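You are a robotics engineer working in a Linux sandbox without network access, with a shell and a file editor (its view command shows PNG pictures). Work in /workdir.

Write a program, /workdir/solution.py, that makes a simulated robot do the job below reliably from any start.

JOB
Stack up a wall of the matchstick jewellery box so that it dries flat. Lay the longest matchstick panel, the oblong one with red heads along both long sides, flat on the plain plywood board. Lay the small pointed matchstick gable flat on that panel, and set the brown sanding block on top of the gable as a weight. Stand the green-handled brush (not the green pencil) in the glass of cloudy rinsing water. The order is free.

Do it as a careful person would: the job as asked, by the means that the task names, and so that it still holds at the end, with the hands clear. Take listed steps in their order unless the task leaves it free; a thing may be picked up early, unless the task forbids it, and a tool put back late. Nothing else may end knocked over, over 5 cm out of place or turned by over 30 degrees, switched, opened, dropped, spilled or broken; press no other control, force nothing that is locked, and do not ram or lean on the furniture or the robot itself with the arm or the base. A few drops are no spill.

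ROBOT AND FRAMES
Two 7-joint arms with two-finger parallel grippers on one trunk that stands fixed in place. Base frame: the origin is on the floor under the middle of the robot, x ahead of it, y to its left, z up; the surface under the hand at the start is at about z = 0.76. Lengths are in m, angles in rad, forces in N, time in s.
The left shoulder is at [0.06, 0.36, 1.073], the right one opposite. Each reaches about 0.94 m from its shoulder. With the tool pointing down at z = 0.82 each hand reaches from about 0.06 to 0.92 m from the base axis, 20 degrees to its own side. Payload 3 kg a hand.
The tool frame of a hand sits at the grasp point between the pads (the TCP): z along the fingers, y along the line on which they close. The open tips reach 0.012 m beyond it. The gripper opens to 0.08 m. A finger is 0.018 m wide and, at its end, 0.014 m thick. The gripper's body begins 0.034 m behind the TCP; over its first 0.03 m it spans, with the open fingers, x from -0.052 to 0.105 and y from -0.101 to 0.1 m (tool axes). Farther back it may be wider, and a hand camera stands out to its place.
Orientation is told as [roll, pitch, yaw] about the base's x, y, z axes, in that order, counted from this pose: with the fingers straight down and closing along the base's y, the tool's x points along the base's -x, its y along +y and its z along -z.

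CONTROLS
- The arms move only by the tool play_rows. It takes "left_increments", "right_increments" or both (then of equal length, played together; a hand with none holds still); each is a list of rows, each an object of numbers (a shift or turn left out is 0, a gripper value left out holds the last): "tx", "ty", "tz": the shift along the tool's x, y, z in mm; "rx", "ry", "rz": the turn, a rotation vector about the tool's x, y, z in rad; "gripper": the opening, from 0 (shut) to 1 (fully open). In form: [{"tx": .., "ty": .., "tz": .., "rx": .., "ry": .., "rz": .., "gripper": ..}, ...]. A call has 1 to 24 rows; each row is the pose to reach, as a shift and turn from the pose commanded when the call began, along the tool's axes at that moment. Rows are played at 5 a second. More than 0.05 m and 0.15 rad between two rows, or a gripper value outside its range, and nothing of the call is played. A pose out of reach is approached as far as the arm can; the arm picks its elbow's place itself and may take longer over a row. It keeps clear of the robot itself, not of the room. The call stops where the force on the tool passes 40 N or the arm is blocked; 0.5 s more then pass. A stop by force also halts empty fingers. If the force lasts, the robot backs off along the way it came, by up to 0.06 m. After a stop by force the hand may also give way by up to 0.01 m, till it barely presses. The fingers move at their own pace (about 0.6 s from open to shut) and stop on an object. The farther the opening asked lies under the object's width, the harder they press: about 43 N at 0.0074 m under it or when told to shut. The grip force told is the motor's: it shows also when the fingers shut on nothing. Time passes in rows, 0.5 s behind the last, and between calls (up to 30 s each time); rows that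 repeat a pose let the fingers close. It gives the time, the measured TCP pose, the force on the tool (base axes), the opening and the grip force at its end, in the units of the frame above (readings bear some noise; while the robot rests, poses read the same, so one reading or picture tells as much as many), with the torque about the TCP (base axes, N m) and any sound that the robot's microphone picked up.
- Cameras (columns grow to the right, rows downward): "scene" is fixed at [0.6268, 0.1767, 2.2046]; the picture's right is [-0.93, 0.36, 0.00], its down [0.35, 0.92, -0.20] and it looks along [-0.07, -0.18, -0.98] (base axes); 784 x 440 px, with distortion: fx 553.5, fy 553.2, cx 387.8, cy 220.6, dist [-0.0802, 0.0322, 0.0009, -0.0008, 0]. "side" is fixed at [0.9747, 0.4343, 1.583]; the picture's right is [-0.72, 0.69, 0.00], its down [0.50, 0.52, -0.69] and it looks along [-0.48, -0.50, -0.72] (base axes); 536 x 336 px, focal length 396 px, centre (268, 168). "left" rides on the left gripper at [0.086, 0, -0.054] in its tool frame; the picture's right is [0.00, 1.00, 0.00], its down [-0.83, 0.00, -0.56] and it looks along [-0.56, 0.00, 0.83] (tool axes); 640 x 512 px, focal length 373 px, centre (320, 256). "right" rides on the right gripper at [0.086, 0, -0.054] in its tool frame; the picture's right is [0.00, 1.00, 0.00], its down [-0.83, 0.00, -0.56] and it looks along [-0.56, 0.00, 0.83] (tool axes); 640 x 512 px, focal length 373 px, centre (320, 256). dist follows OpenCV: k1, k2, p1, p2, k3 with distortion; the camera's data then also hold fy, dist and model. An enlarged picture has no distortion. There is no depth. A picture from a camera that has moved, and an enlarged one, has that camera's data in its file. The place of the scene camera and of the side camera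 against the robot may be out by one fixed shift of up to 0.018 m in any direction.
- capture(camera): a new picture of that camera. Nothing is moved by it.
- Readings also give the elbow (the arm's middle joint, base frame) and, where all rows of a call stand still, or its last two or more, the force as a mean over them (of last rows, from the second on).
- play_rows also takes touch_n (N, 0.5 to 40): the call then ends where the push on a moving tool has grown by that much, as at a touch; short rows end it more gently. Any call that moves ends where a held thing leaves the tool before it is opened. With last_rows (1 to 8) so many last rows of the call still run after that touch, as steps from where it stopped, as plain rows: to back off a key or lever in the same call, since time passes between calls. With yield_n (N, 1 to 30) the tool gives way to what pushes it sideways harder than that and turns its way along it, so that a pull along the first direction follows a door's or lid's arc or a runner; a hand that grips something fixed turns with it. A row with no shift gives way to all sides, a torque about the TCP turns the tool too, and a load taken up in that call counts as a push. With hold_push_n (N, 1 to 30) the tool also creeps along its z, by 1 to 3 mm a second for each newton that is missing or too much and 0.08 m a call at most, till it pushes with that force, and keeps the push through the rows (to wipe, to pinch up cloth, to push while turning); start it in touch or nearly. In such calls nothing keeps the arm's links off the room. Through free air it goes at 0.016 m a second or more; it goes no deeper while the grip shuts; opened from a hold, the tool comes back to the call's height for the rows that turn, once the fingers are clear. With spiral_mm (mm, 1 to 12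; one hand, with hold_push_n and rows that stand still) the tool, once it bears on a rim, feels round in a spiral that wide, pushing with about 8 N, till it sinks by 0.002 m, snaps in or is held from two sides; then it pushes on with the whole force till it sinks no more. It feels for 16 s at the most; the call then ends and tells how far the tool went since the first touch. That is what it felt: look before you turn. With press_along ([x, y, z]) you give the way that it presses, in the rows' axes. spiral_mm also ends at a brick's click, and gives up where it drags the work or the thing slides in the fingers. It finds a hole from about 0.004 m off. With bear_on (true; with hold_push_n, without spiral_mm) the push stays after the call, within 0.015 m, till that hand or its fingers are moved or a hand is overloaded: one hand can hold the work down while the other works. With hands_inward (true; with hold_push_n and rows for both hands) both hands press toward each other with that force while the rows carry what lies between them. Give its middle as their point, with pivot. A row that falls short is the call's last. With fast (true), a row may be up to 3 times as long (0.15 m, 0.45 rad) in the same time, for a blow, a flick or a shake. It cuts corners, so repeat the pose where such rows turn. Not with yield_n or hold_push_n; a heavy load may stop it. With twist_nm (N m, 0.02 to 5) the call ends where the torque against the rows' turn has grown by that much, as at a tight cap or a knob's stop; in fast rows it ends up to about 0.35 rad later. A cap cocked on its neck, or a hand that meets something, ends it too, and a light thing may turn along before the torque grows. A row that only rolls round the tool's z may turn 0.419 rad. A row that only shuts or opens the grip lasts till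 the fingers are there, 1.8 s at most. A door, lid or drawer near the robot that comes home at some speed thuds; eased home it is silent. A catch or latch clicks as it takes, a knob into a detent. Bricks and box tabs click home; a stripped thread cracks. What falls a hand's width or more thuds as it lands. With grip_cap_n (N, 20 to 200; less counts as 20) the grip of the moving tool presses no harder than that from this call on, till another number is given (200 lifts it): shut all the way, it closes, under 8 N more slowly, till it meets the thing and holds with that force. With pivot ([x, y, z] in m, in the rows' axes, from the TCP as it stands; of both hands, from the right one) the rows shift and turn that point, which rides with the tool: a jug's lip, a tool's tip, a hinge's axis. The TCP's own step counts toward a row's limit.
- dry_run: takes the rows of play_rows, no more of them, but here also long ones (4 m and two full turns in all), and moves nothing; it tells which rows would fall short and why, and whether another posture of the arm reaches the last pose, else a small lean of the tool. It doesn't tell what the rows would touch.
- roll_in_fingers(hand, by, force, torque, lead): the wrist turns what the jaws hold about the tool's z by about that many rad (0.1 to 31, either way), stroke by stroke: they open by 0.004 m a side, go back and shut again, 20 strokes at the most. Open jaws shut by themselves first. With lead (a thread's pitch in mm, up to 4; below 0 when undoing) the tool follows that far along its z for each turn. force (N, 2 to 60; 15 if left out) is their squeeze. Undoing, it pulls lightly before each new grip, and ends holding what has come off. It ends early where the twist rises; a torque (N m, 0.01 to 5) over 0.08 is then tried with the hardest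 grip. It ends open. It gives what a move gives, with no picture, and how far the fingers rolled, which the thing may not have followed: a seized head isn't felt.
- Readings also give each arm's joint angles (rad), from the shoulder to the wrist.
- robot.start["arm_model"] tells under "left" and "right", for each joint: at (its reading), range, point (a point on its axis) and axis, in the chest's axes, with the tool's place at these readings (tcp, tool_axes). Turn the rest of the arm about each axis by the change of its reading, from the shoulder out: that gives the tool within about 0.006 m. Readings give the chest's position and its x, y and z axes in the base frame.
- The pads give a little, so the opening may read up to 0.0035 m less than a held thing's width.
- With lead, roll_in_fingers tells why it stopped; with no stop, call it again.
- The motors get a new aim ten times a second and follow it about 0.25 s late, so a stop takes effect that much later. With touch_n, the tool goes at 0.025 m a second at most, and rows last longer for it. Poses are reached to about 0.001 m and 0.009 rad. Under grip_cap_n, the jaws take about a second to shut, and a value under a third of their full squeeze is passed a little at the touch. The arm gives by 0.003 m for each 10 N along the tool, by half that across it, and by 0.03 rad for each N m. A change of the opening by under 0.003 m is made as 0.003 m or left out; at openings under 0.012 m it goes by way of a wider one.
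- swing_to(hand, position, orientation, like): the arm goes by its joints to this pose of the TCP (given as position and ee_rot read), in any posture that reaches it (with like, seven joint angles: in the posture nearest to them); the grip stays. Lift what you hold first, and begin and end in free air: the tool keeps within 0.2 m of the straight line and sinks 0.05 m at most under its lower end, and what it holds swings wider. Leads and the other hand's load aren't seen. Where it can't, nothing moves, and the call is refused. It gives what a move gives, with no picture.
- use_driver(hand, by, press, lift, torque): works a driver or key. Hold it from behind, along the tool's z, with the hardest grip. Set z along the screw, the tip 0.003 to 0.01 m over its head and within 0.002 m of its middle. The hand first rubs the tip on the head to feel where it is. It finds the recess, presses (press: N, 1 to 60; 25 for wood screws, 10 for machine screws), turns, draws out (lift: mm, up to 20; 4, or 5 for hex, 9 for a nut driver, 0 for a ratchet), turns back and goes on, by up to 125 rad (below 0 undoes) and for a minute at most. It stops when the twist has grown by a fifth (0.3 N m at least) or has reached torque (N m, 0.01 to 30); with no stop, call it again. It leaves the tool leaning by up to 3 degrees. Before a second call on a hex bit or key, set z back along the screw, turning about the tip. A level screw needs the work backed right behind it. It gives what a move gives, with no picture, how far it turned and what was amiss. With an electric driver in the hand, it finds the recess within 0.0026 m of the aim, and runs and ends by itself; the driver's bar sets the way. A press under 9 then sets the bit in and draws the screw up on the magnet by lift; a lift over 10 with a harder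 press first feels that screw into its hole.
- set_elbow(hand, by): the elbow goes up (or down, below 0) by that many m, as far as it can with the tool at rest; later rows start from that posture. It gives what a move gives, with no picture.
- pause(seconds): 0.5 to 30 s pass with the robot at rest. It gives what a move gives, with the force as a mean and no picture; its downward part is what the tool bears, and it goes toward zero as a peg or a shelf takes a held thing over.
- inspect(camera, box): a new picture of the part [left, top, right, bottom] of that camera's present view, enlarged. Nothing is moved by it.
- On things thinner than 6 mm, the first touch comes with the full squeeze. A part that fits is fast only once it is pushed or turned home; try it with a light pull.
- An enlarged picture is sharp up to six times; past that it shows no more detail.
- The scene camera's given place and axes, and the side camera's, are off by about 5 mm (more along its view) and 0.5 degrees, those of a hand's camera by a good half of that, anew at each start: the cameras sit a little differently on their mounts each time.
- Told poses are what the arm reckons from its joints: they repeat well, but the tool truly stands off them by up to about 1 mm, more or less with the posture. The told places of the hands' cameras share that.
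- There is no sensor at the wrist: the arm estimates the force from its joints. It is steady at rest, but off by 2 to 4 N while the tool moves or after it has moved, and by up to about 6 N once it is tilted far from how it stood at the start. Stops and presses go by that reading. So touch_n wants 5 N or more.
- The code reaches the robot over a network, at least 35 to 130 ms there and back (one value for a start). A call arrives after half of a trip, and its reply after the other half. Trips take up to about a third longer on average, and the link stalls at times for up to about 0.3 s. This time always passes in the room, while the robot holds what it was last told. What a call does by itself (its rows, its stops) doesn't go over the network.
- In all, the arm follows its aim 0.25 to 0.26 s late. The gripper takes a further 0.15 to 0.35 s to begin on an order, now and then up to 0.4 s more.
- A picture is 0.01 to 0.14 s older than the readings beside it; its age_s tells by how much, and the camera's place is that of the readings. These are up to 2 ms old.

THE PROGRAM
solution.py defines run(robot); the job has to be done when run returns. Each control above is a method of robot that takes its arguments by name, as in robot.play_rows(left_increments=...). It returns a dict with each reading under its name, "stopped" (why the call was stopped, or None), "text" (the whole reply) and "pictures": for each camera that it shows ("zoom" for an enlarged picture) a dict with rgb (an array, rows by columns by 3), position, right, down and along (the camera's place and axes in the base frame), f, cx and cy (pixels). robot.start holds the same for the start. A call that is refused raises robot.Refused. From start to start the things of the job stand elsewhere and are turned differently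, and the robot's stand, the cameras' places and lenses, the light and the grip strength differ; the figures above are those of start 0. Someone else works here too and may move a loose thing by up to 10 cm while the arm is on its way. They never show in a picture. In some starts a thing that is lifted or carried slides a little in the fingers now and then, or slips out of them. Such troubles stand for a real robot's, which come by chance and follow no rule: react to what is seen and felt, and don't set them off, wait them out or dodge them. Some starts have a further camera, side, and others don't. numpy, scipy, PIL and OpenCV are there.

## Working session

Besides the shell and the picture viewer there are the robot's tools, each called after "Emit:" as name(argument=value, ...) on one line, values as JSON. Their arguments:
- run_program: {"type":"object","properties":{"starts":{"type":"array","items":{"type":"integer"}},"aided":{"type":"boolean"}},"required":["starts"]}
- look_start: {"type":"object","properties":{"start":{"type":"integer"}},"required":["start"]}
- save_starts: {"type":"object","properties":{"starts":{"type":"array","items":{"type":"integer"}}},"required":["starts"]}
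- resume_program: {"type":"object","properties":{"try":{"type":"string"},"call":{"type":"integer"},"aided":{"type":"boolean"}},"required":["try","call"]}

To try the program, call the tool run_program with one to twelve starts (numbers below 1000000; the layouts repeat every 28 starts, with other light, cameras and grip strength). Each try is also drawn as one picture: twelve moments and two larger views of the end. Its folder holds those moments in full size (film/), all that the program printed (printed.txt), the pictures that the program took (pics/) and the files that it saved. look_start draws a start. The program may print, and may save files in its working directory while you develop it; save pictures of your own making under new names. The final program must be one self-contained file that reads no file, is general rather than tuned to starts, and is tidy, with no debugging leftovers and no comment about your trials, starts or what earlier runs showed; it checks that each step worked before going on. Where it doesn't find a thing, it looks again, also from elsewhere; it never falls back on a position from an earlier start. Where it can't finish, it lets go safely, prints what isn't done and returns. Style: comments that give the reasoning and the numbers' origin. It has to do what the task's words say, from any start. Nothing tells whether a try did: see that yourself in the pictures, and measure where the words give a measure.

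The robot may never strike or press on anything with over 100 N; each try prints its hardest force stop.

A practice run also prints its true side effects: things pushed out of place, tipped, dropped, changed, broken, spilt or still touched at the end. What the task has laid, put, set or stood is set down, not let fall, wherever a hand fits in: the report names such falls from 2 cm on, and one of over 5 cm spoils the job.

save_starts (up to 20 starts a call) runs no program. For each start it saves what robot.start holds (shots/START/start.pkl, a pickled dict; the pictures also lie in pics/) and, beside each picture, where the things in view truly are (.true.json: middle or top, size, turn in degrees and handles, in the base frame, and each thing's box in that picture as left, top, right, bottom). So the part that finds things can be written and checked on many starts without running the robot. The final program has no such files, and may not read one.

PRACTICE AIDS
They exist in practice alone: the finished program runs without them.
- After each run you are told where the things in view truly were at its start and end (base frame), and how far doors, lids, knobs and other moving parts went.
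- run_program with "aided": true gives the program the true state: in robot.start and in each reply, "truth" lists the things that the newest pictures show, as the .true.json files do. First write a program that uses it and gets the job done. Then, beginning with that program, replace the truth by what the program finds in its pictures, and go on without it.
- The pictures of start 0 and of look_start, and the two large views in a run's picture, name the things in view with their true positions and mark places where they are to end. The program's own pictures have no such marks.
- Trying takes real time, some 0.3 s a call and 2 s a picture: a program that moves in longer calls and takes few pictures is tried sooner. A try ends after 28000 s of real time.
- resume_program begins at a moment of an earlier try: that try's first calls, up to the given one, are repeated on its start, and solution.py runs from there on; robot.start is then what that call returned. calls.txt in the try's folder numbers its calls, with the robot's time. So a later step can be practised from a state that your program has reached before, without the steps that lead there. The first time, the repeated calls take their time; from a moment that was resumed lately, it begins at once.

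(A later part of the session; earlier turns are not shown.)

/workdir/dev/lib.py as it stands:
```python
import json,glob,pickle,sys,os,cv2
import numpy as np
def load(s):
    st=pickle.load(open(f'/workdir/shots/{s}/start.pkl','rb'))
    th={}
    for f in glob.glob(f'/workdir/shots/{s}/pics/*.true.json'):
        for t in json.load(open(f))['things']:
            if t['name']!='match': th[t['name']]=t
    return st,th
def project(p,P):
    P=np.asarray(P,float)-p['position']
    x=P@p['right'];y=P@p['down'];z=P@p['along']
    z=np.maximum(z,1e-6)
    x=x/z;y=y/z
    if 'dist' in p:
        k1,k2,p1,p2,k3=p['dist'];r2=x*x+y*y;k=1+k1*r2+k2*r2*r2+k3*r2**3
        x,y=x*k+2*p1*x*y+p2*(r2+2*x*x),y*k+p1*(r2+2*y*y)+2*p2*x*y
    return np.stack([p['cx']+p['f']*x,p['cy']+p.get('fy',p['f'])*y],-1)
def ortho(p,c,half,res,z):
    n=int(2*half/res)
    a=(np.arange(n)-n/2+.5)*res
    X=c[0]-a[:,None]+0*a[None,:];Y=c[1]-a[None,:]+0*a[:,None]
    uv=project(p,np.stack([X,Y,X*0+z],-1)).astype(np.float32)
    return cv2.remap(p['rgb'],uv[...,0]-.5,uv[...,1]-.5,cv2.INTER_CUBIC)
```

Emit:
run_program(starts=[1,2,3,6,7,8,9,11,13,19,21,26], aided=true)

```text
start 1: the program ran to its end; ended at 46 s after 35 calls; force stops 0; side effects: none; picture: runs/005_start1/film.png
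truly, at the start (base frame, m): long matchstick panel middle [0.673, 0.108, 0.763], turned 171.0 degrees; plywood base middle [0.514, -0.133, 0.762], turned 97.0 degrees; matchstick gable middle [0.75, -0.191, 0.762], turned 53.0 degrees; sanding block middle [0.428, 0.378, 0.775], turned 148.0 degrees; glue brush middle [0.696, -0.298, 0.764], turned 0.0 degrees; water glass top [0.387, -0.11, 0.769], turned 101.0 degrees; tweezers middle [0.732, 0.263, 0.764], turned 93.0 degrees; tweezer leg middle [0.736, 0.251, 0.763], turned to -0.0 degrees (shut 0.0, open 4.0); match middle [0.687, 0.274, 0.761], turned -114.0 degrees; match middle [0.656, 0.274, 0.761], turned -43.0 degrees; match middle [0.674, 0.289, 0.761], turned 106.0 degrees; match middle [0.678, 0.296, 0.764], turned 84.0 degrees; varnish brush middle [0.702, -0.344, 0.766], turned -4.0 degrees; match middle [0.63, 0.29, 0.761], turned -71.0 degrees; paint brush middle [0.696, -0.393, 0.765], turned 7.0 degrees; match middle [0.626, 0.306, 0.764], turned 33.0 degrees
truly, at the end (base frame, m): long matchstick panel middle [0.673, 0.108, 0.763], turned 171.0 degrees; plywood base middle [0.514, -0.133, 0.762], turned 97.0 degrees; matchstick gable middle [0.75, -0.191, 0.762], turned 53.0 degrees; sanding block middle [0.428, 0.378, 0.775], turned 148.0 degrees; glue brush middle [0.696, -0.298, 0.764], turned 0.0 degrees; water glass top [0.387, -0.11, 0.769], turned 101.0 degrees; rinsing glass middle [0.387, -0.11, 0.803], turned 101.0 degrees; match middle [0.616, 0.376, 0.761], turned -88.0 degrees; matchbox middle [0.645, 0.445, 0.767], turned 8.0 degrees; blue matchbox tray middle [0.645, 0.445, 0.764], slid to 0.0 (shut 0.0, open 0.04); matchbox middle [0.635, 0.53, 0.767], turned -96.0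 degrees; match middle [0.635, 0.374, 0.764], turned 64.0 degrees; green matchbox tray middle [0.635, 0.53, 0.764], slid to 0.0 (shut 0.0, open 0.04); match middle [0.636, 0.365, 0.764], turned 65.0 degrees; match middle [0.621, 0.336, 0.761], turned -92.0 degrees; match middle [0.644, 0.377, 0.761], turned 94.0 degrees
truly, parts that move: tweezer leg turns from 0 (shut) to 4 (open) degrees: -0 at the start, -0 to -0 on the way, -0 at the end; blue matchbox tray slides from 0 (shut) to 40 (open) mm: 0 at the start, 0 to 0 on the way, 0 at the end; green matchbox tray slides from 0 (shut) to 40 (open) mm: 0 at the start, 0 to 0 on the way, 0 at the end

start 2: the program ran to its end; ended at 44 s after 35 calls; force stops 0; side effects: none; picture: runs/005_start2/film.png
truly, at the start (base frame, m): long matchstick panel middle [0.667, 0.041, 0.763], turned 162.0 degrees; plywood base middle [0.425, -0.231, 0.762], turned 35.0 degrees; matchstick gable middle [0.684, -0.167, 0.762], turned -125.0 degrees; sanding block middle [0.464, 0.021, 0.775], turned -86.0 degrees; glue brush middle [0.661, -0.308, 0.764], turned -167.0 degrees; water glass top [0.575, -0.535, 0.769], turned 121.0 degrees; match middle [0.63, 0.24, 0.761], turned -71.0 degrees; match middle [0.656, 0.224, 0.761], turned -43.0 degrees; match middle [0.616, 0.251, 0.761], turned -66.0 degrees; card strip middle [0.701, -0.068, 0.76], its own corners [[0.665, -0.054, 0.76], [0.67, -0.091, 0.76], [0.737, -0.083, 0.76], [0.733, -0.046, 0.76]], 100% lying open; match middle [0.626, 0.256, 0.764], turned 33.0 degrees; match middle [0.687, 0.224, 0.761], turned -114.0 degrees; match middle [0.674, 0.24, 0.761], turned 106.0 degrees; match middle [0.636, 0.269, 0.761], turned 113.0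 degrees; tweezers middle [0.732, 0.213, 0.764], turned 93.0 degrees; match middle [0.636, 0.273, 0.764], turned 7.0 degrees
truly, at the end (base frame, m): long matchstick panel middle [0.738, 0.068, 0.763], turned 163.0 degrees; plywood base middle [0.425, -0.231, 0.762], turned 35.0 degrees; matchstick gable middle [0.684, -0.167, 0.762], turned -125.0 degrees; sanding block middle [0.464, 0.021, 0.775], turned -86.0 degrees; glue brush middle [0.661, -0.308, 0.764], turned -167.0 degrees; water glass top [0.575, -0.535, 0.769], turned 121.0 degrees; rinsing glass middle [0.575, -0.535, 0.803], turned 121.0 degrees; spray bottle trigger middle [0.776, -0.707, 0.985], turned to -0.0 degrees (shut 0.0, open 20.0); paint brush middle [0.696, -0.443, 0.765], turned 7.0 degrees; varnish brush middle [0.702, -0.394, 0.766], turned -4.0 degrees; sponge middle [0.665, -0.725, 0.776]; varnish jar lid middle [0.825, -0.535, 0.807], turned -110.0 degrees; red paint jar lid middle [0.815, -0.615, 0.803], turned -115.0 degrees; varnish jar middle [0.825, -0.535, 0.785], turned -110.0 degrees; red paint jar middle [0.815, -0.615, 0.783], turned -115.0 degrees; spray bottle middle [0.8, -0.735, 0.895], turned -50.0 degrees
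truly, parts that move: green matchbox tray slides from 0 (shut) to 40 (open) mm: 0 at the start, 0 to 0 on the way, 0 at the end; spray bottle trigger turns from 0 (shut) to 20 (open) degrees: -0 at the start, -0 to -0 on the way, -0 at the end; purple matchbox tray slides from 0 (shut) to 40 (open) mm: 0 at the start, 0 to 0 on the way, 0 at the end; blue matchbox tray slides from 0 (shut) to 40 (open) mm: 0 at the start, 0 to 0 on the way, 0 at the end; tweezer leg turns from 0 (shut) to 4 (open) degrees: -0 at the start, -0 to -0 on the way, -0 at the end
MOVED long matchstick panel [0.667, 0.041, 0.763] 162.0 [0.738, 0.068, 0.763] 163.0 25.6 [0.667, 0.0413, 0.8005] [0.4482, -0.4498, 1.0494]

start 3: the program ran to its end; ended at 44 s after 35 calls; force stops 0; side effects: none; picture: runs/005_start3/film.png
truly, at the start (base frame, m): long matchstick panel middle [0.765, 0.13, 0.763], turned -139.0 degrees; plywood base middle [0.462, -0.049, 0.762], turned 85.0 degrees; matchstick gable middle [0.601, 0.197, 0.762], turned 162.0 degrees; sanding block middle [0.483, 0.408, 0.775], turned -32.0 degrees; glue brush middle [0.659, -0.254, 0.764], turned 4.0 degrees; water glass top [0.465, -0.201, 0.769], turned -123.0 degrees; rinsing glass middle [0.465, -0.201, 0.803], turned -123.0 degrees; match middle [0.616, 0.351, 0.761], turned -66.0 degrees; match middle [0.63, 0.34, 0.761], turned -71.0 degrees; match middle [0.626, 0.356, 0.764], turned 33.0 degrees; match middle [0.656, 0.324, 0.761], turned -43.0 degrees; match middle [0.636, 0.368, 0.761], turned 113.0 degrees; match middle [0.636, 0.373, 0.764], turned 7.0 degrees; match middle [0.621, 0.386, 0.761], turned -92.0 degrees; match middle [0.674, 0.339, 0.761], turned 106.0 degrees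; match middle [0.687, 0.324, 0.761], turned -114.0 degrees
truly, at the end (base frame, m): long matchstick panel middle [0.765, 0.13, 0.763], turned -139.0 degrees; plywood base middle [0.462, -0.049, 0.762], turned 85.0 degrees; matchstick gable middle [0.601, 0.197, 0.762], turned 162.0 degrees; sanding block middle [0.483, 0.408, 0.775], turned -32.0 degrees; glue brush middle [0.659, -0.254, 0.764], turned 4.0 degrees; water glass top [0.465, -0.201, 0.769], turned -123.0 degrees; rinsing glass middle [0.465, -0.201, 0.803], turned -123.0 degrees; match middle [0.616, 0.426, 0.761], turned -88.0 degrees; match middle [0.621, 0.386, 0.761], turned -92.0 degrees; match middle [0.635, 0.424, 0.764], turned 64.0 degrees; match middle [0.636, 0.415, 0.764], turned 65.0 degrees; match middle [0.633, 0.401, 0.761], turned -79.0 degrees; matchbox middle [0.645, 0.495, 0.767], turned 8.0 degrees; match middle [0.616, 0.351, 0.761], turned -66.0 degrees; match middle [0.644, 0.427, 0.761], turned 94.0 degrees; blue matchbox tray middle [0.645, 0.495, 0.764], slid to 0.0 (shut 0.0, open 0.04)
truly, parts that move: blue matchbox tray slides from 0 (shut) to 40 (open) mm: 0 at the start, 0 to 0 on the way, 0 at the end; tweezer leg turns from 0 (shut) to 4 (open) degrees: -0 at the start, -0 to -0 on the way, -0 at the end; lamp switch turns from -8 (shut) to 8 (open) degrees: 8 at the start, 8 to 8 on the way, 8 at the end; bottom right parts cabinet drawer slides from 0 (shut) to 109 (open) mm: 0 at the start, 0 to 0 on the way, 0 at the end; green matchbox tray slides from 0 (shut) to 40 (open) mm: 0 at the start, 0 to 0 on the way, 0 at the end; purple matchbox tray slides from 0 (shut) to 40 (open) mm: 0 at the start, 0 to 0 on the way, 0 at the end

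start 6: the program ran to its end; ended at 47 s after 35 calls; force stops 0; side effects: none; picture: runs/005_start6/film.png
truly, at the start (base frame, m): long matchstick panel middle [0.828, 0.099, 0.763], turned -40.0 degrees; plywood base middle [0.433, -0.027, 0.762], turned -76.0 degrees; matchstick gable middle [0.796, -0.107, 0.762], turned 81.0 degrees; sanding block middle [0.601, 0.348, 0.775], turned 72.0 degrees; glue brush middle [0.745, -0.269, 0.764], turned 3.0 degrees; water glass top [0.59, -0.424, 0.769], turned 169.0 degrees; match middle [0.666, 0.301, 0.761], turned -66.0 degrees; match middle [0.676, 0.306, 0.764], turned 33.0 degrees; match middle [0.68, 0.29, 0.761], turned -71.0 degrees; match middle [0.686, 0.323, 0.764], turned 7.0 degrees; match middle [0.706, 0.274, 0.761], turned -43.0 degrees; match middle [0.686, 0.319, 0.761], turned 113.0 degrees; match middle [0.671, 0.336, 0.761], turned -92.0 degrees; rinsing glass middle [0.59, -0.424, 0.803], turned 169.0 degrees; match middle [0.683, 0.351, 0.761], turned -79.0 degrees; match middle [0.724, 0.29, 0.761], turned 106.0 degrees
truly, at the end (base frame, m): long matchstick panel middle [0.828, 0.099, 0.763], turned -40.0 degrees; plywood base middle [0.433, -0.027, 0.762], turned -76.0 degrees; matchstick gable middle [0.81, -0.167, 0.762], turned 80.0 degrees; sanding block middle [0.601, 0.348, 0.775], turned 72.0 degrees; glue brush middle [0.745, -0.269, 0.764], turned 3.0 degrees; water glass top [0.59, -0.424, 0.769], turned 169.0 degrees; rinsing glass middle [0.59, -0.424, 0.803], turned 169.0 degrees; paint brush middle [0.746, -0.393, 0.765], turned 7.0 degrees; varnish brush middle [0.752, -0.344, 0.766], turned -4.0 degrees; spray bottle trigger middle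 [0.826, -0.657, 0.985], turned to -0.0 degrees (shut 0.0, open 20.0); varnish jar lid middle [0.875, -0.485, 0.807], turned -110.0 degrees; sponge middle [0.715, -0.675, 0.776]; red paint jar lid middle [0.865, -0.565, 0.803], turned -115.0 degrees; varnish jar middle [0.875, -0.485, 0.785], turned -110.0 degrees; match middle [0.666, 0.376, 0.761], turned -88.0 degrees; matchbox middle [0.695, 0.445, 0.767], turned 8.0 degrees
truly, parts that move: spray bottle trigger turns from 0 (shut) to 20 (open) degrees: -0 at the start, -0 to -0 on the way, -0 at the end; blue matchbox tray slides from 0 (shut) to 40 (open) mm: 0 at the start, 0 to 0 on the way, 0 at the end; green matchbox tray slides from 0 (shut) to 40 (open) mm: 0 at the start, 0 to 0 on the way, 0 at the end; tweezer leg turns from 0 (shut) to 4 (open) degrees: -0 at the start, -0 to -0 on the way, -0 at the end; lamp switch turns from -8 (shut) to 8 (open) degrees: 8 at the start, 8 to 8 on the way, 8 at the end
MOVED matchstick gable [0.796, -0.107, 0.762] 81.0 [0.81, -0.165, 0.762] 80.0 43.0 [0.4503, 0.4496, 1.0504] [0.7952, -0.1071, 0.8204]

start 7: the program ran to its end; ended at 47 s after 35 calls; force stops 0; side effects: none; picture: runs/005_start7/film.png
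truly, at the start (base frame, m): long matchstick panel middle [0.724, 0.022, 0.763], turned 89.0 degrees; plywood base middle [0.363, -0.222, 0.762], turned 18.0 degrees; matchstick gable middle [0.585, -0.063, 0.762], turned 179.0 degrees; sanding block middle [0.528, 0.059, 0.775], turned -72.0 degrees; glue brush middle [0.617, -0.506, 0.764], turned 163.0 degrees; water glass top [0.345, -0.485, 0.769], turned -72.0 degrees; rinsing glass middle [0.345, -0.485, 0.803], turned -72.0 degrees; match middle [0.58, 0.24, 0.761], turned -71.0 degrees; match middle [0.606, 0.224, 0.761], turned -43.0 degrees; match middle [0.566, 0.251, 0.761], turned -66.0 degrees; match middle [0.576, 0.256, 0.764], turned 33.0 degrees; card strip middle [0.651, -0.068, 0.76], its own corners [[0.615, -0.054, 0.76], [0.62, -0.091, 0.76], [0.687, -0.083, 0.76], [0.683, -0.046, 0.76]], 100% lying open; match middle [0.637, 0.224, 0.761], turned -114.0 degrees; match middle [0.624, 0.24, 0.761], turned 106.0 degrees; match middle [0.586, 0.269, 0.761], turned 113.0 degrees; match middle [0.586, 0.273, 0.764], turned 7.0 degrees
truly, at the end (base frame, m): long matchstick panel middle [0.724, 0.022, 0.763], turned 89.0 degrees; plywood base middle [0.363, -0.222, 0.762], turned 18.0 degrees; matchstick gable middle [0.585, -0.063, 0.762], turned 179.0 degrees; sanding block middle [0.528, 0.059, 0.775], turned -72.0 degrees; glue brush middle [0.617, -0.506, 0.764], turned 163.0 degrees; water glass top [0.345, -0.485, 0.769], turned -72.0 degrees; rinsing glass middle [0.345, -0.485, 0.803], turned -72.0 degrees; paint brush middle [0.646, -0.443, 0.765], turned 7.0 degrees; match middle [0.606, 0.224, 0.761], turned -43.0 degrees; varnish brush middle [0.652, -0.394, 0.766], turned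 -4.0 degrees; match middle [0.637, 0.224, 0.761], turned -114.0 degrees; sponge middle [0.615, -0.725, 0.776]; spray bottle trigger middle [0.726, -0.707, 0.985], turned to -0.0 degrees (shut 0.0, open 20.0); tweezer leg middle [0.686, 0.201, 0.763], turned to -0.0 degrees (shut 0.0, open 4.0)
truly, parts that move: spray bottle trigger turns from 0 (shut) to 20 (open) degrees: -0 at the start, -0 to -0 on the way, -0 at the end; blue matchbox tray slides from 0 (shut) to 40 (open) mm: 0 at the start, 0 to 0 on the way, 0 at the end; purple matchbox tray slides from 0 (shut) to 40 (open) mm: 0 at the start, 0 to 0 on the way, 0 at the end; green matchbox tray slides from 0 (shut) to 40 (open) mm: 0 at the start, 0 to 0 on the way, 0 at the end; tweezer leg turns from 0 (shut) to 4 (open) degrees: -0 at the start, -0 to -0 on the way, -0 at the end

start 8: the program ran to its end; ended at 43 s after 35 calls; force stops 0; side effects: none; picture: runs/005_start8/film.png
truly, at the start (base frame, m): long matchstick panel middle [0.61, 0.119, 0.763], turned 98.0 degrees; plywood base middle [0.515, -0.222, 0.762], turned -133.0 degrees; matchstick gable middle [0.777, -0.089, 0.762], turned 134.0 degrees; sanding block middle [0.518, 0.441, 0.775], turned -179.0 degrees; glue brush middle [0.693, -0.493, 0.764], turned -136.0 degrees; water glass top [0.423, -0.453, 0.769], turned -4.0 degrees; match middle [0.656, 0.274, 0.761], turned -43.0 degrees; match middle [0.63, 0.29, 0.761], turned -71.0 degrees; match middle [0.616, 0.301, 0.761], turned -66.0 degrees; match middle [0.626, 0.306, 0.764], turned 33.0 degrees; match middle [0.687, 0.274, 0.761], turned -114.0 degrees; rinsing glass middle [0.423, -0.453, 0.803], turned -4.0 degrees; match middle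 [0.674, 0.29, 0.761], turned 106.0 degrees; match middle [0.678, 0.297, 0.764], turned 84.0 degrees; tweezers middle [0.732, 0.263, 0.764], turned 93.0 degrees; match middle [0.636, 0.323, 0.764], turned 7.0 degrees
truly, at the end (base frame, m): long matchstick panel middle [0.61, 0.119, 0.763], turned 98.0 degrees; plywood base middle [0.515, -0.222, 0.762], turned -133.0 degrees; matchstick gable middle [0.777, -0.089, 0.762], turned 134.0 degrees; sanding block middle [0.518, 0.441, 0.775], turned -179.0 degrees; glue brush middle [0.693, -0.493, 0.764], turned -136.0 degrees; water glass top [0.423, -0.453, 0.769], turned -4.0 degrees; rinsing glass middle [0.423, -0.453, 0.803], turned -4.0 degrees; match middle [0.616, 0.376, 0.761], turned -88.0 degrees; matchbox middle [0.645, 0.445, 0.767], turned 8.0 degrees; blue matchbox tray middle [0.645, 0.445, 0.764], slid to 0.0 (shut 0.0, open 0.04); matchbox middle [0.635, 0.53, 0.767], turned -96.0 degrees; match middle [0.635, 0.374, 0.764], turned 65.0 degrees; green matchbox tray middle [0.635, 0.53, 0.764], slid to 0.0 (shut 0.0, open 0.04); match middle [0.636, 0.365, 0.764], turned 65.0 degrees; match middle [0.644, 0.377, 0.761], turned 94.0 degrees; match middle [0.633, 0.351, 0.761], turned -79.0 degrees
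truly, parts that move: spray bottle trigger turns from 0 (shut) to 20 (open) degrees: -0 at the start, -0 to -0 on the way, -0 at the end; blue matchbox tray slides from 0 (shut) to 40 (open) mm: 0 at the start, 0 to 0 on the way, 0 at the end; green matchbox tray slides from 0 (shut) to 40 (open) mm: 0 at the start, 0 to 0 on the way, 0 at the end; tweezer leg turns from 0 (shut) to 4 (open) degrees: -0 at the start, -0 to -0 on the way, -0 at the end; purple matchbox tray slides from 0 (shut) to 40 (open) mm: 0 at the start, 0 to 0 on the way, 0 at the end; lamp switch turns from -8 (shut) to 8 (open) degrees: 8 at the start, 8 to 8 on the way, 8 at the end; dial turns from 0 (shut) to 355 (open) degrees: 0 at the start, 0 to 0 on the way, 0 at the end

start 9: the program ran to its end; ended at 45 s after 35 calls; force stops 0; side effects: none; picture: runs/005_start9/film.png
truly, at the start (base frame, m): long matchstick panel middle [0.67, 0.068, 0.763], turned 48.0 degrees; plywood base middle [0.385, -0.044, 0.762], turned -97.0 degrees; matchstick gable middle [0.741, -0.202, 0.762], turned 145.0 degrees; sanding block middle [0.501, 0.113, 0.775], turned 70.0 degrees; glue brush middle [0.695, -0.269, 0.764], turned 3.0 degrees; water glass top [0.533, -0.233, 0.769], turned 58.0 degrees; match middle [0.656, 0.274, 0.761], turned -43.0 degrees; match middle [0.63, 0.29, 0.761], turned -71.0 degrees; match middle [0.616, 0.301, 0.761], turned -66.0 degrees; match middle [0.626, 0.306, 0.764], turned 33.0 degrees; match middle [0.687, 0.274, 0.761], turned -114.0 degrees; match middle [0.674, 0.29, 0.761], turned 106.0 degrees; match middle [0.678, 0.297, 0.764], turned 84.0 degrees; match middle [0.636, 0.323, 0.764], turned 7.0 degrees; match middle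 [0.636, 0.319, 0.761], turned 113.0 degrees; tweezers middle [0.732, 0.263, 0.764], turned 93.0 degrees
truly, at the end (base frame, m): long matchstick panel middle [0.67, 0.068, 0.763], turned 48.0 degrees; plywood base middle [0.385, -0.044, 0.762], turned -97.0 degrees; matchstick gable middle [0.824, -0.206, 0.762], turned 140.0 degrees; sanding block middle [0.501, 0.113, 0.775], turned 70.0 degrees; glue brush middle [0.695, -0.269, 0.764], turned 3.0 degrees; water glass top [0.533, -0.233, 0.769], turned 58.0 degrees; rinsing glass middle [0.533, -0.233, 0.803], turned 58.0 degrees; varnish brush middle [0.702, -0.344, 0.766], turned -4.0 degrees; paint brush middle [0.696, -0.393, 0.765], turned 7.0 degrees; matchbox middle [0.645, 0.445, 0.767], turned 8.0 degrees; matchbox middle [0.635, 0.53, 0.767], turned -96.0 degrees; green matchbox tray middle [0.635, 0.53, 0.764], slid to 0.0 (shut 0.0, open 0.04); card strip middle [0.701, -0.018, 0.76], its own corners [[0.665, -0.004, 0.76], [0.67, -0.041, 0.76], [0.737, -0.033, 0.76], [0.733, 0.004, 0.76]], 100% lying open; match middle [0.616, 0.301, 0.761], turned -66.0 degrees; match middle [0.626, 0.306, 0.764], turned 33.0 degrees; match middle [0.636, 0.319, 0.761], turned 113.0 degrees
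truly, parts that move: spray bottle trigger turns from 0 (shut) to 20 (open) degrees: -0 at the start, -0 to -0 on the way, -0 at the end; blue matchbox tray slides from 0 (shut) to 40 (open) mm: 0 at the start, 0 to 0 on the way, 0 at the end; green matchbox tray slides from 0 (shut) to 40 (open) mm: 0 at the start, 0 to 0 on the way, 0 at the end; tweezer leg turns from 0 (shut) to 4 (open) degrees: -0 at the start, -0 to -0 on the way, -0 at the end
MOVED matchstick gable [0.741, -0.202, 0.762] 145.0 [0.813, -0.205, 0.762] 140.0 40.5 [0.45, 0.4503, 1.0499] [0.7409, -0.2016, 0.82]
MOVED matchstick gable [0.813, -0.205, 0.762] 140.0 [0.824, -0.206, 0.762] 140.0 43.0 [0.45, 0.4503, 1.0499] [0.6948, -0.269, 0.9195]

start 11: the program ran to its end; ended at 46 s after 35 calls; force stops 0; side effects: none; picture: runs/005_start11/film.png
truly, at the start (base frame, m): long matchstick panel middle [0.763, 0.082, 0.763], turned -137.0 degrees; plywood base middle [0.533, 0.037, 0.762], turned -117.0 degrees; matchstick gable middle [0.769, -0.143, 0.762], turned -18.0 degrees; sanding block middle [0.519, 0.384, 0.775], turned 44.0 degrees; glue brush middle [0.695, -0.269, 0.764], turned 3.0 degrees; water glass top [0.426, -0.507, 0.769], turned -178.0 degrees; match middle [0.616, 0.301, 0.761], turned -66.0 degrees; match middle [0.63, 0.29, 0.761], turned -71.0 degrees; match middle [0.626, 0.306, 0.764], turned 33.0 degrees; match middle [0.656, 0.274, 0.761], turned -43.0 degrees; match middle [0.636, 0.323, 0.764], turned 7.0 degrees; match middle [0.636, 0.319, 0.761], turned 113.0 degrees; match middle [0.621, 0.336, 0.761], turned -92.0 degrees; match middle [0.674, 0.29, 0.761], turned 106.0 degrees; match middle [0.687, 0.274, 0.761], turned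 -114.0 degrees; match middle [0.678, 0.297, 0.764], turned 84.0 degrees
truly, at the end (base frame, m): long matchstick panel middle [0.763, 0.082, 0.763], turned -137.0 degrees; plywood base middle [0.533, 0.037, 0.762], turned -117.0 degrees; matchstick gable middle [0.769, -0.143, 0.762], turned -18.0 degrees; sanding block middle [0.519, 0.384, 0.775], turned 44.0 degrees; glue brush middle [0.695, -0.269, 0.764], turned 3.0 degrees; water glass top [0.426, -0.507, 0.769], turned -178.0 degrees; rinsing glass middle [0.426, -0.507, 0.803], turned -178.0 degrees; match middle [0.616, 0.376, 0.761], turned -88.0 degrees; matchbox middle [0.645, 0.445, 0.767], turned 8.0 degrees; blue matchbox tray middle [0.645, 0.445, 0.764], slid to 0.0 (shut 0.0, open 0.04); matchbox middle [0.635, 0.53, 0.767], turned -96.0 degrees; green matchbox tray middle [0.635, 0.53, 0.764], slid to 0.0 (shut 0.0, open 0.04); match middle [0.636, 0.365, 0.764], turned 65.0 degrees; match middle [0.621, 0.336, 0.761], turned -92.0 degrees; match middle [0.633, 0.351, 0.761], turned -79.0 degrees; match middle [0.636, 0.323, 0.764], turned 7.0 degrees
truly, parts that move: spray bottle trigger turns from 0 (shut) to 20 (open) degrees: -0 at the start, -0 to -0 on the way, -0 at the end; blue matchbox tray slides from 0 (shut) to 40 (open) mm: 0 at the start, 0 to 0 on the way, 0 at the end; green matchbox tray slides from 0 (shut) to 40 (open) mm: 0 at the start, 0 to 0 on the way, 0 at the end; tweezer leg turns from 0 (shut) to 4 (open) degrees: -0 at the start, -0 to -0 on the way, -0 at the end; dial turns from 0 (shut) to 355 (open) degrees: 0 at the start, 0 to 0 on the way, 0 at the end; lamp switch turns from -8 (shut) to 8 (open) degrees: 8 at the start, 8 to 8 on the way, 8 at the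 end

start 13: the program ran to its end; ended at 47 s after 35 calls; force stops 0; side effects: none; picture: runs/005_start13/film.png
truly, at the start (base frame, m): long matchstick panel middle [0.757, 0.048, 0.763], turned -167.0 degrees; plywood base middle [0.482, -0.093, 0.762], turned -103.0 degrees; matchstick gable middle [0.598, -0.172, 0.762], turned -39.0 degrees; sanding block middle [0.45, 0.121, 0.775], turned -98.0 degrees; glue brush middle [0.741, -0.289, 0.764], turned 50.0 degrees; water glass top [0.482, -0.37, 0.769], turned -174.0 degrees; rinsing glass middle [0.482, -0.37, 0.803], turned -174.0 degrees; match middle [0.656, 0.224, 0.761], turned -43.0 degrees; match middle [0.687, 0.224, 0.761], turned -114.0 degrees; match middle [0.63, 0.24, 0.761], turned -71.0 degrees; match middle [0.674, 0.239, 0.761], turned 106.0 degrees; match middle [0.678, 0.246, 0.764], turned 84.0 degrees; tweezers middle [0.732, 0.213, 0.764], turned 93.0 degrees; match middle [0.626, 0.256, 0.764], turned 33.0 degrees; match middle [0.616, 0.251, 0.761], turned -66.0 degrees; tweezer leg middle [0.736, 0.201, 0.763], turned to -0.0 degrees (shut 0.0, open 4.0)
truly, at the end (base frame, m): long matchstick panel middle [0.757, 0.048, 0.763], turned -167.0 degrees; plywood base middle [0.482, -0.093, 0.762], turned -103.0 degrees; matchstick gable middle [0.598, -0.172, 0.762], turned -39.0 degrees; sanding block middle [0.45, 0.121, 0.775], turned -98.0 degrees; glue brush middle [0.741, -0.289, 0.764], turned 50.0 degrees; water glass top [0.482, -0.37, 0.769], turned -174.0 degrees; rinsing glass middle [0.482, -0.37, 0.803], turned -174.0 degrees; varnish brush middle [0.702, -0.394, 0.766], turned -4.0 degrees; paint brush middle [0.696, -0.443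, 0.765], turned 7.0 degrees; matchbox middle [0.635, 0.48, 0.767], turned -96.0 degrees; green matchbox tray middle [0.635, 0.48, 0.764], slid to 0.0 (shut 0.0, open 0.04); matchbox middle [0.645, 0.395, 0.767], turned 8.0 degrees; match middle [0.616, 0.326, 0.761], turned -88.0 degrees; matchbox middle [0.64, 0.565, 0.767], turned -87.0 degrees; purple matchbox tray middle [0.64, 0.565, 0.764], slid to 0.0 (shut 0.0, open 0.04); match middle [0.635, 0.324, 0.764], turned 64.0 degrees
truly, parts that move: tweezer leg turns from 0 (shut) to 4 (open) degrees: -0 at the start, -0 to -0 on the way, -0 at the end; green matchbox tray slides from 0 (shut) to 40 (open) mm: 0 at the start, 0 to 0 on the way, 0 at the end; spray bottle trigger turns from 0 (shut) to 20 (open) degrees: -0 at the start, -0 to -0 on the way, -0 at the end; blue matchbox tray slides from 0 (shut) to 40 (open) mm: 0 at the start, 0 to 0 on the way, 0 at the end; purple matchbox tray slides from 0 (shut) to 40 (open) mm: 0 at the start, 0 to 0 on the way, 0 at the end

start 19: the program ran to its end; ended at 42 s after 35 calls; force stops 0; side effects: none; picture: runs/005_start19/film.png
truly, at the start (base frame, m): long matchstick panel middle [0.748, 0.149, 0.763], turned -37.0 degrees; plywood base middle [0.481, -0.078, 0.762], turned -13.0 degrees; matchstick gable middle [0.79, -0.104, 0.762], turned 89.0 degrees; sanding block middle [0.483, 0.178, 0.775], turned 128.0 degrees; glue brush middle [0.695, -0.219, 0.764], turned 3.0 degrees; water glass top [0.444, -0.209, 0.769], turned -71.0 degrees; rinsing glass middle [0.444, -0.209, 0.803], turned -71.0 degrees; paint brush middle [0.696, -0.343, 0.765], turned 7.0 degrees; varnish brush middle [0.702, -0.294, 0.766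], turned -4.0 degrees; match middle [0.616, 0.351, 0.761], turned -66.0 degrees; match middle [0.63, 0.34, 0.761], turned -71.0 degrees; match middle [0.626, 0.356, 0.764], turned 33.0 degrees; match middle [0.656, 0.324, 0.761], turned -43.0 degrees; match middle [0.636, 0.368, 0.761], turned 113.0 degrees; match middle [0.636, 0.373, 0.764], turned 7.0 degrees; match middle [0.621, 0.386, 0.761], turned -92.0 degrees
truly, at the end (base frame, m): long matchstick panel middle [0.748, 0.149, 0.763], turned -37.0 degrees; plywood base middle [0.481, -0.078, 0.762], turned -13.0 degrees; matchstick gable middle [0.79, -0.104, 0.762], turned 89.0 degrees; sanding block middle [0.483, 0.178, 0.775], turned 128.0 degrees; glue brush middle [0.695, -0.219, 0.764], turned 3.0 degrees; water glass top [0.444, -0.209, 0.769], turned -71.0 degrees; rinsing glass middle [0.444, -0.209, 0.803], turned -71.0 degrees; match middle [0.635, 0.424, 0.764], turned 64.0 degrees; match middle [0.636, 0.415, 0.764], turned 65.0 degrees; matchbox middle [0.645, 0.495, 0.767], turned 8.0 degrees; match middle [0.626, 0.356, 0.764], turned 33.0 degrees; match middle [0.636, 0.373, 0.764], turned 7.0 degrees; matchbox middle [0.635, 0.58, 0.767], turned -96.0 degrees; match middle [0.663, 0.386, 0.764], turned 23.0 degrees; match middle [0.67, 0.409, 0.764], turned 38.0 degrees; green matchbox tray middle [0.635, 0.58, 0.764], slid to 0.0 (shut 0.0, open 0.04)
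truly, parts that move: spray bottle trigger turns from 0 (shut) to 20 (open) degrees: -0 at the start, -0 to -0 on the way, -0 at the end; blue matchbox tray slides from 0 (shut) to 40 (open) mm: 0 at the start, 0 to 0 on the way, 0 at the end; tweezer leg turns from 0 (shut) to 4 (open) degrees: -0 at the start, -0 to -0 on the way, -0 at the end; green matchbox tray slides from 0 (shut) to 40 (open) mm: 0 at the start, 0 to 0 on the way, 0 at the end; dial turns from 0 (shut) to 355 (open) degrees: 0 at the start, 0 to 0 on the way, 0 at the end

start 21: the program ran to its end; ended at 43 s after 35 calls; force stops 0; side effects: none; picture: runs/005_start21/film.png
truly, at the start (base frame, m): long matchstick panel middle [0.745, 0.076, 0.763], turned 21.0 degrees; plywood base middle [0.496, -0.073, 0.762], turned -134.0 degrees; matchstick gable middle [0.769, -0.207, 0.762], turned -94.0 degrees; sanding block middle [0.484, 0.215, 0.775], turned -74.0 degrees; glue brush middle [0.695, -0.269, 0.764], turned 3.0 degrees; water glass top [0.486, -0.393, 0.769], turned -41.0 degrees; rinsing glass middle [0.486, -0.393, 0.803], turned -41.0 degrees; paint brush middle [0.696, -0.393, 0.765], turned 7.0 degrees; varnish brush middle [0.702, -0.344, 0.766], turned -4.0 degrees; varnish jar lid middle [0.825, -0.485, 0.807], turned -110.0 degrees; spray bottle trigger middle [0.776, -0.657, 0.985], turned to -0.0 degrees (shut 0.0, open 20.0); varnish jar middle [0.825, -0.485, 0.785], turned -110.0 degrees; sponge middle [0.665, -0.675, 0.776]; red paint jar lid middle [0.815, -0.565, 0.803], turned -115.0 degrees; matchbox middle [0.64, 0.615, 0.767], turned -87.0 degrees; matchbox middle [0.635, 0.53, 0.767], turned -96.0 degrees
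truly, at the end (base frame, m): long matchstick panel middle [0.745, 0.076, 0.763], turned 21.0 degrees; plywood base middle [0.496, -0.073, 0.762], turned -134.0 degrees; matchstick gable middle [0.769, -0.207, 0.762], turned -94.0 degrees; sanding block middle [0.484, 0.215, 0.775], turned -74.0 degrees; glue brush middle [0.695, -0.269, 0.764], turned 3.0 degrees; water glass top [0.486, -0.393, 0.769], turned -41.0 degrees; rinsing glass middle [0.486, -0.393, 0.803], turned -41.0 degrees; paint brush middle [0.696, -0.393, 0.765], turned 7.0 degrees; varnish brush middle [0.702, -0.344, 0.766], turned -4.0 degrees; matchbox middle [0.645, 0.445, 0.767], turned 8.0 degrees; matchbox middle [0.635, 0.53, 0.767], turned -96.0 degrees; green matchbox tray middle [0.635, 0.53, 0.764], slid to 0.0 (shut 0.0, open 0.04); matchbox middle [0.64, 0.615, 0.767], turned -87.0 degrees; spray bottle trigger middle [0.776, -0.657, 0.985], turned to -0.0 degrees (shut 0.0, open 20.0); varnish jar lid middle [0.825, -0.485, 0.807], turned -110.0 degrees; sponge middle [0.665, -0.675, 0.776]
truly, parts that move: spray bottle trigger turns from 0 (shut) to 20 (open) degrees: -0 at the start, -0 to -0 on the way, -0 at the end; green matchbox tray slides from 0 (shut) to 40 (open) mm: 0 at the start, 0 to 0 on the way, 0 at the end; blue matchbox tray slides from 0 (shut) to 40 (open) mm: 0 at the start, 0 to 0 on the way, 0 at the end; tweezer leg turns from 0 (shut) to 4 (open) degrees: -0 at the start, -0 to -0 on the way, -0 at the end

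start 26: the program ran to its end; ended at 42 s after 35 calls; force stops 0; side effects: none; picture: runs/005_start26/film.png
truly, at the start (base frame, m): long matchstick panel middle [0.668, 0.167, 0.763], turned 2.0 degrees; plywood base middle [0.383, -0.224, 0.762], turned 75.0 degrees; matchstick gable middle [0.735, 0.022, 0.762], turned -52.0 degrees; sanding block middle [0.433, 0.433, 0.775], turned -149.0 degrees; glue brush middle [0.665, -0.181, 0.764], turned 6.0 degrees; water glass top [0.488, -0.399, 0.769], turned -130.0 degrees; varnish brush middle [0.652, -0.294, 0.766], turned -4.0 degrees; tweezers middle [0.682, 0.313, 0.764], turned 93.0 degrees; paint brush middle [0.646, -0.343, 0.765], turned 7.0 degrees; match middle [0.606, 0.324, 0.761], turned -43.0 degrees; match middle [0.637, 0.324, 0.761], turned -114.0 degrees; tweezer leg middle [0.686, 0.301, 0.763], turned to -0.0 degrees (shut 0.0, open 4.0); match middle [0.58, 0.34, 0.761], turned -71.0 degrees; card strip middle [0.651, 0.032, 0.76], its own corners [[0.615, 0.046, 0.76], [0.62, 0.009, 0.76], [0.687, 0.017, 0.76], [0.683, 0.054, 0.76]], 100% lying open; match middle [0.624, 0.339, 0.761], turned 106.0 degrees; match middle [0.628, 0.347, 0.764], turned 84.0 degrees
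truly, at the end (base frame, m): long matchstick panel middle [0.668, 0.167, 0.763], turned 2.0 degrees; plywood base middle [0.383, -0.224, 0.762], turned 75.0 degrees; matchstick gable middle [0.735, 0.022, 0.762], turned -52.0 degrees; sanding block middle [0.433, 0.433, 0.775], turned -149.0 degrees; glue brush middle [0.665, -0.181, 0.764], turned 6.0 degrees; water glass top [0.488, -0.399, 0.769], turned -130.0 degrees; rinsing glass middle [0.488, -0.399, 0.803], turned -130.0 degrees; paint brush middle [0.646, -0.343, 0.765], turned 7.0 degrees; varnish brush middle [0.652, -0.294, 0.766], turned -4.0 degrees; match middle [0.566, 0.426, 0.761], turned -88.0 degrees; spray bottle trigger middle [0.726, -0.607, 0.985], turned to -0.0 degrees (shut 0.0, open 20.0); match middle [0.585, 0.424, 0.764], turned 64.0 degrees; match middle [0.586, 0.415, 0.764], turned 65.0 degrees; match middle [0.571, 0.386, 0.761], turned -92.0 degrees; matchbox middle [0.595, 0.495, 0.767], turned 8.0 degrees; match middle [0.583, 0.401, 0.761], turned -79.0 degrees
truly, parts that move: tweezer leg turns from 0 (shut) to 4 (open) degrees: -0 at the start, -0 to -0 on the way, -0 at the end; spray bottle trigger turns from 0 (shut) to 20 (open) degrees: -0 at the start, -0 to -0 on the way, -0 at the end; blue matchbox tray slides from 0 (shut) to 40 (open) mm: 0 at the start, 0 to 0 on the way, 0 at the end; green matchbox tray slides from 0 (shut) to 40 (open) mm: 0 at the start, 0 to 0 on the way, 0 at the end; purple matchbox tray slides from 0 (shut) to 40 (open) mm: 0 at the start, 0 to 0 on the way, 0 at the end; lamp switch turns from -8 (shut) to 8 (open) degrees: 8 at the start, 8 to 8 on the way, 8 at the end
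```

```bash
cd /workdir; ls runs/005_start1; cat > dev/v1.py <<'E'
from lib import *
S=[1,2,3,6,7,8,9,11,13,19,21,26]
L={s:pickle.load(open(f'../runs/005_start{s}/log.pkl','rb')) for s in S}
def sheet(ims,cols,name,sc=1):
    ims=[cv2.resize(i,None,fx=sc,fy=sc,interpolation=cv2.INTER_AREA) for i in ims]
    while len(ims)%cols: ims.append(ims[0]*0)
    cv2.imwrite(name,np.vstack([np.hstack(ims[i:i+cols]) for i in range(0,len(ims),cols)])[...,::-1])
if __name__=='__main__':
    sheet([e['pic']['rgb'] for e in L[9][:6]],3,'s.png',0.8)
    ims=[]
    for s in S:
        for i in (0,2,13+1):
            e=L[s][i]; g=L[s][-1]['truth']['water glass']['top']
            ims.append(ortho(e['pic'],g,0.06,0.00075,0.845))
    sheet(ims,9,'s2.png')
E
cd dev; python3 v1.py
```

```text
calls.txt
film
film.png
log.pkl
pics
printed.txt
solution.py
```

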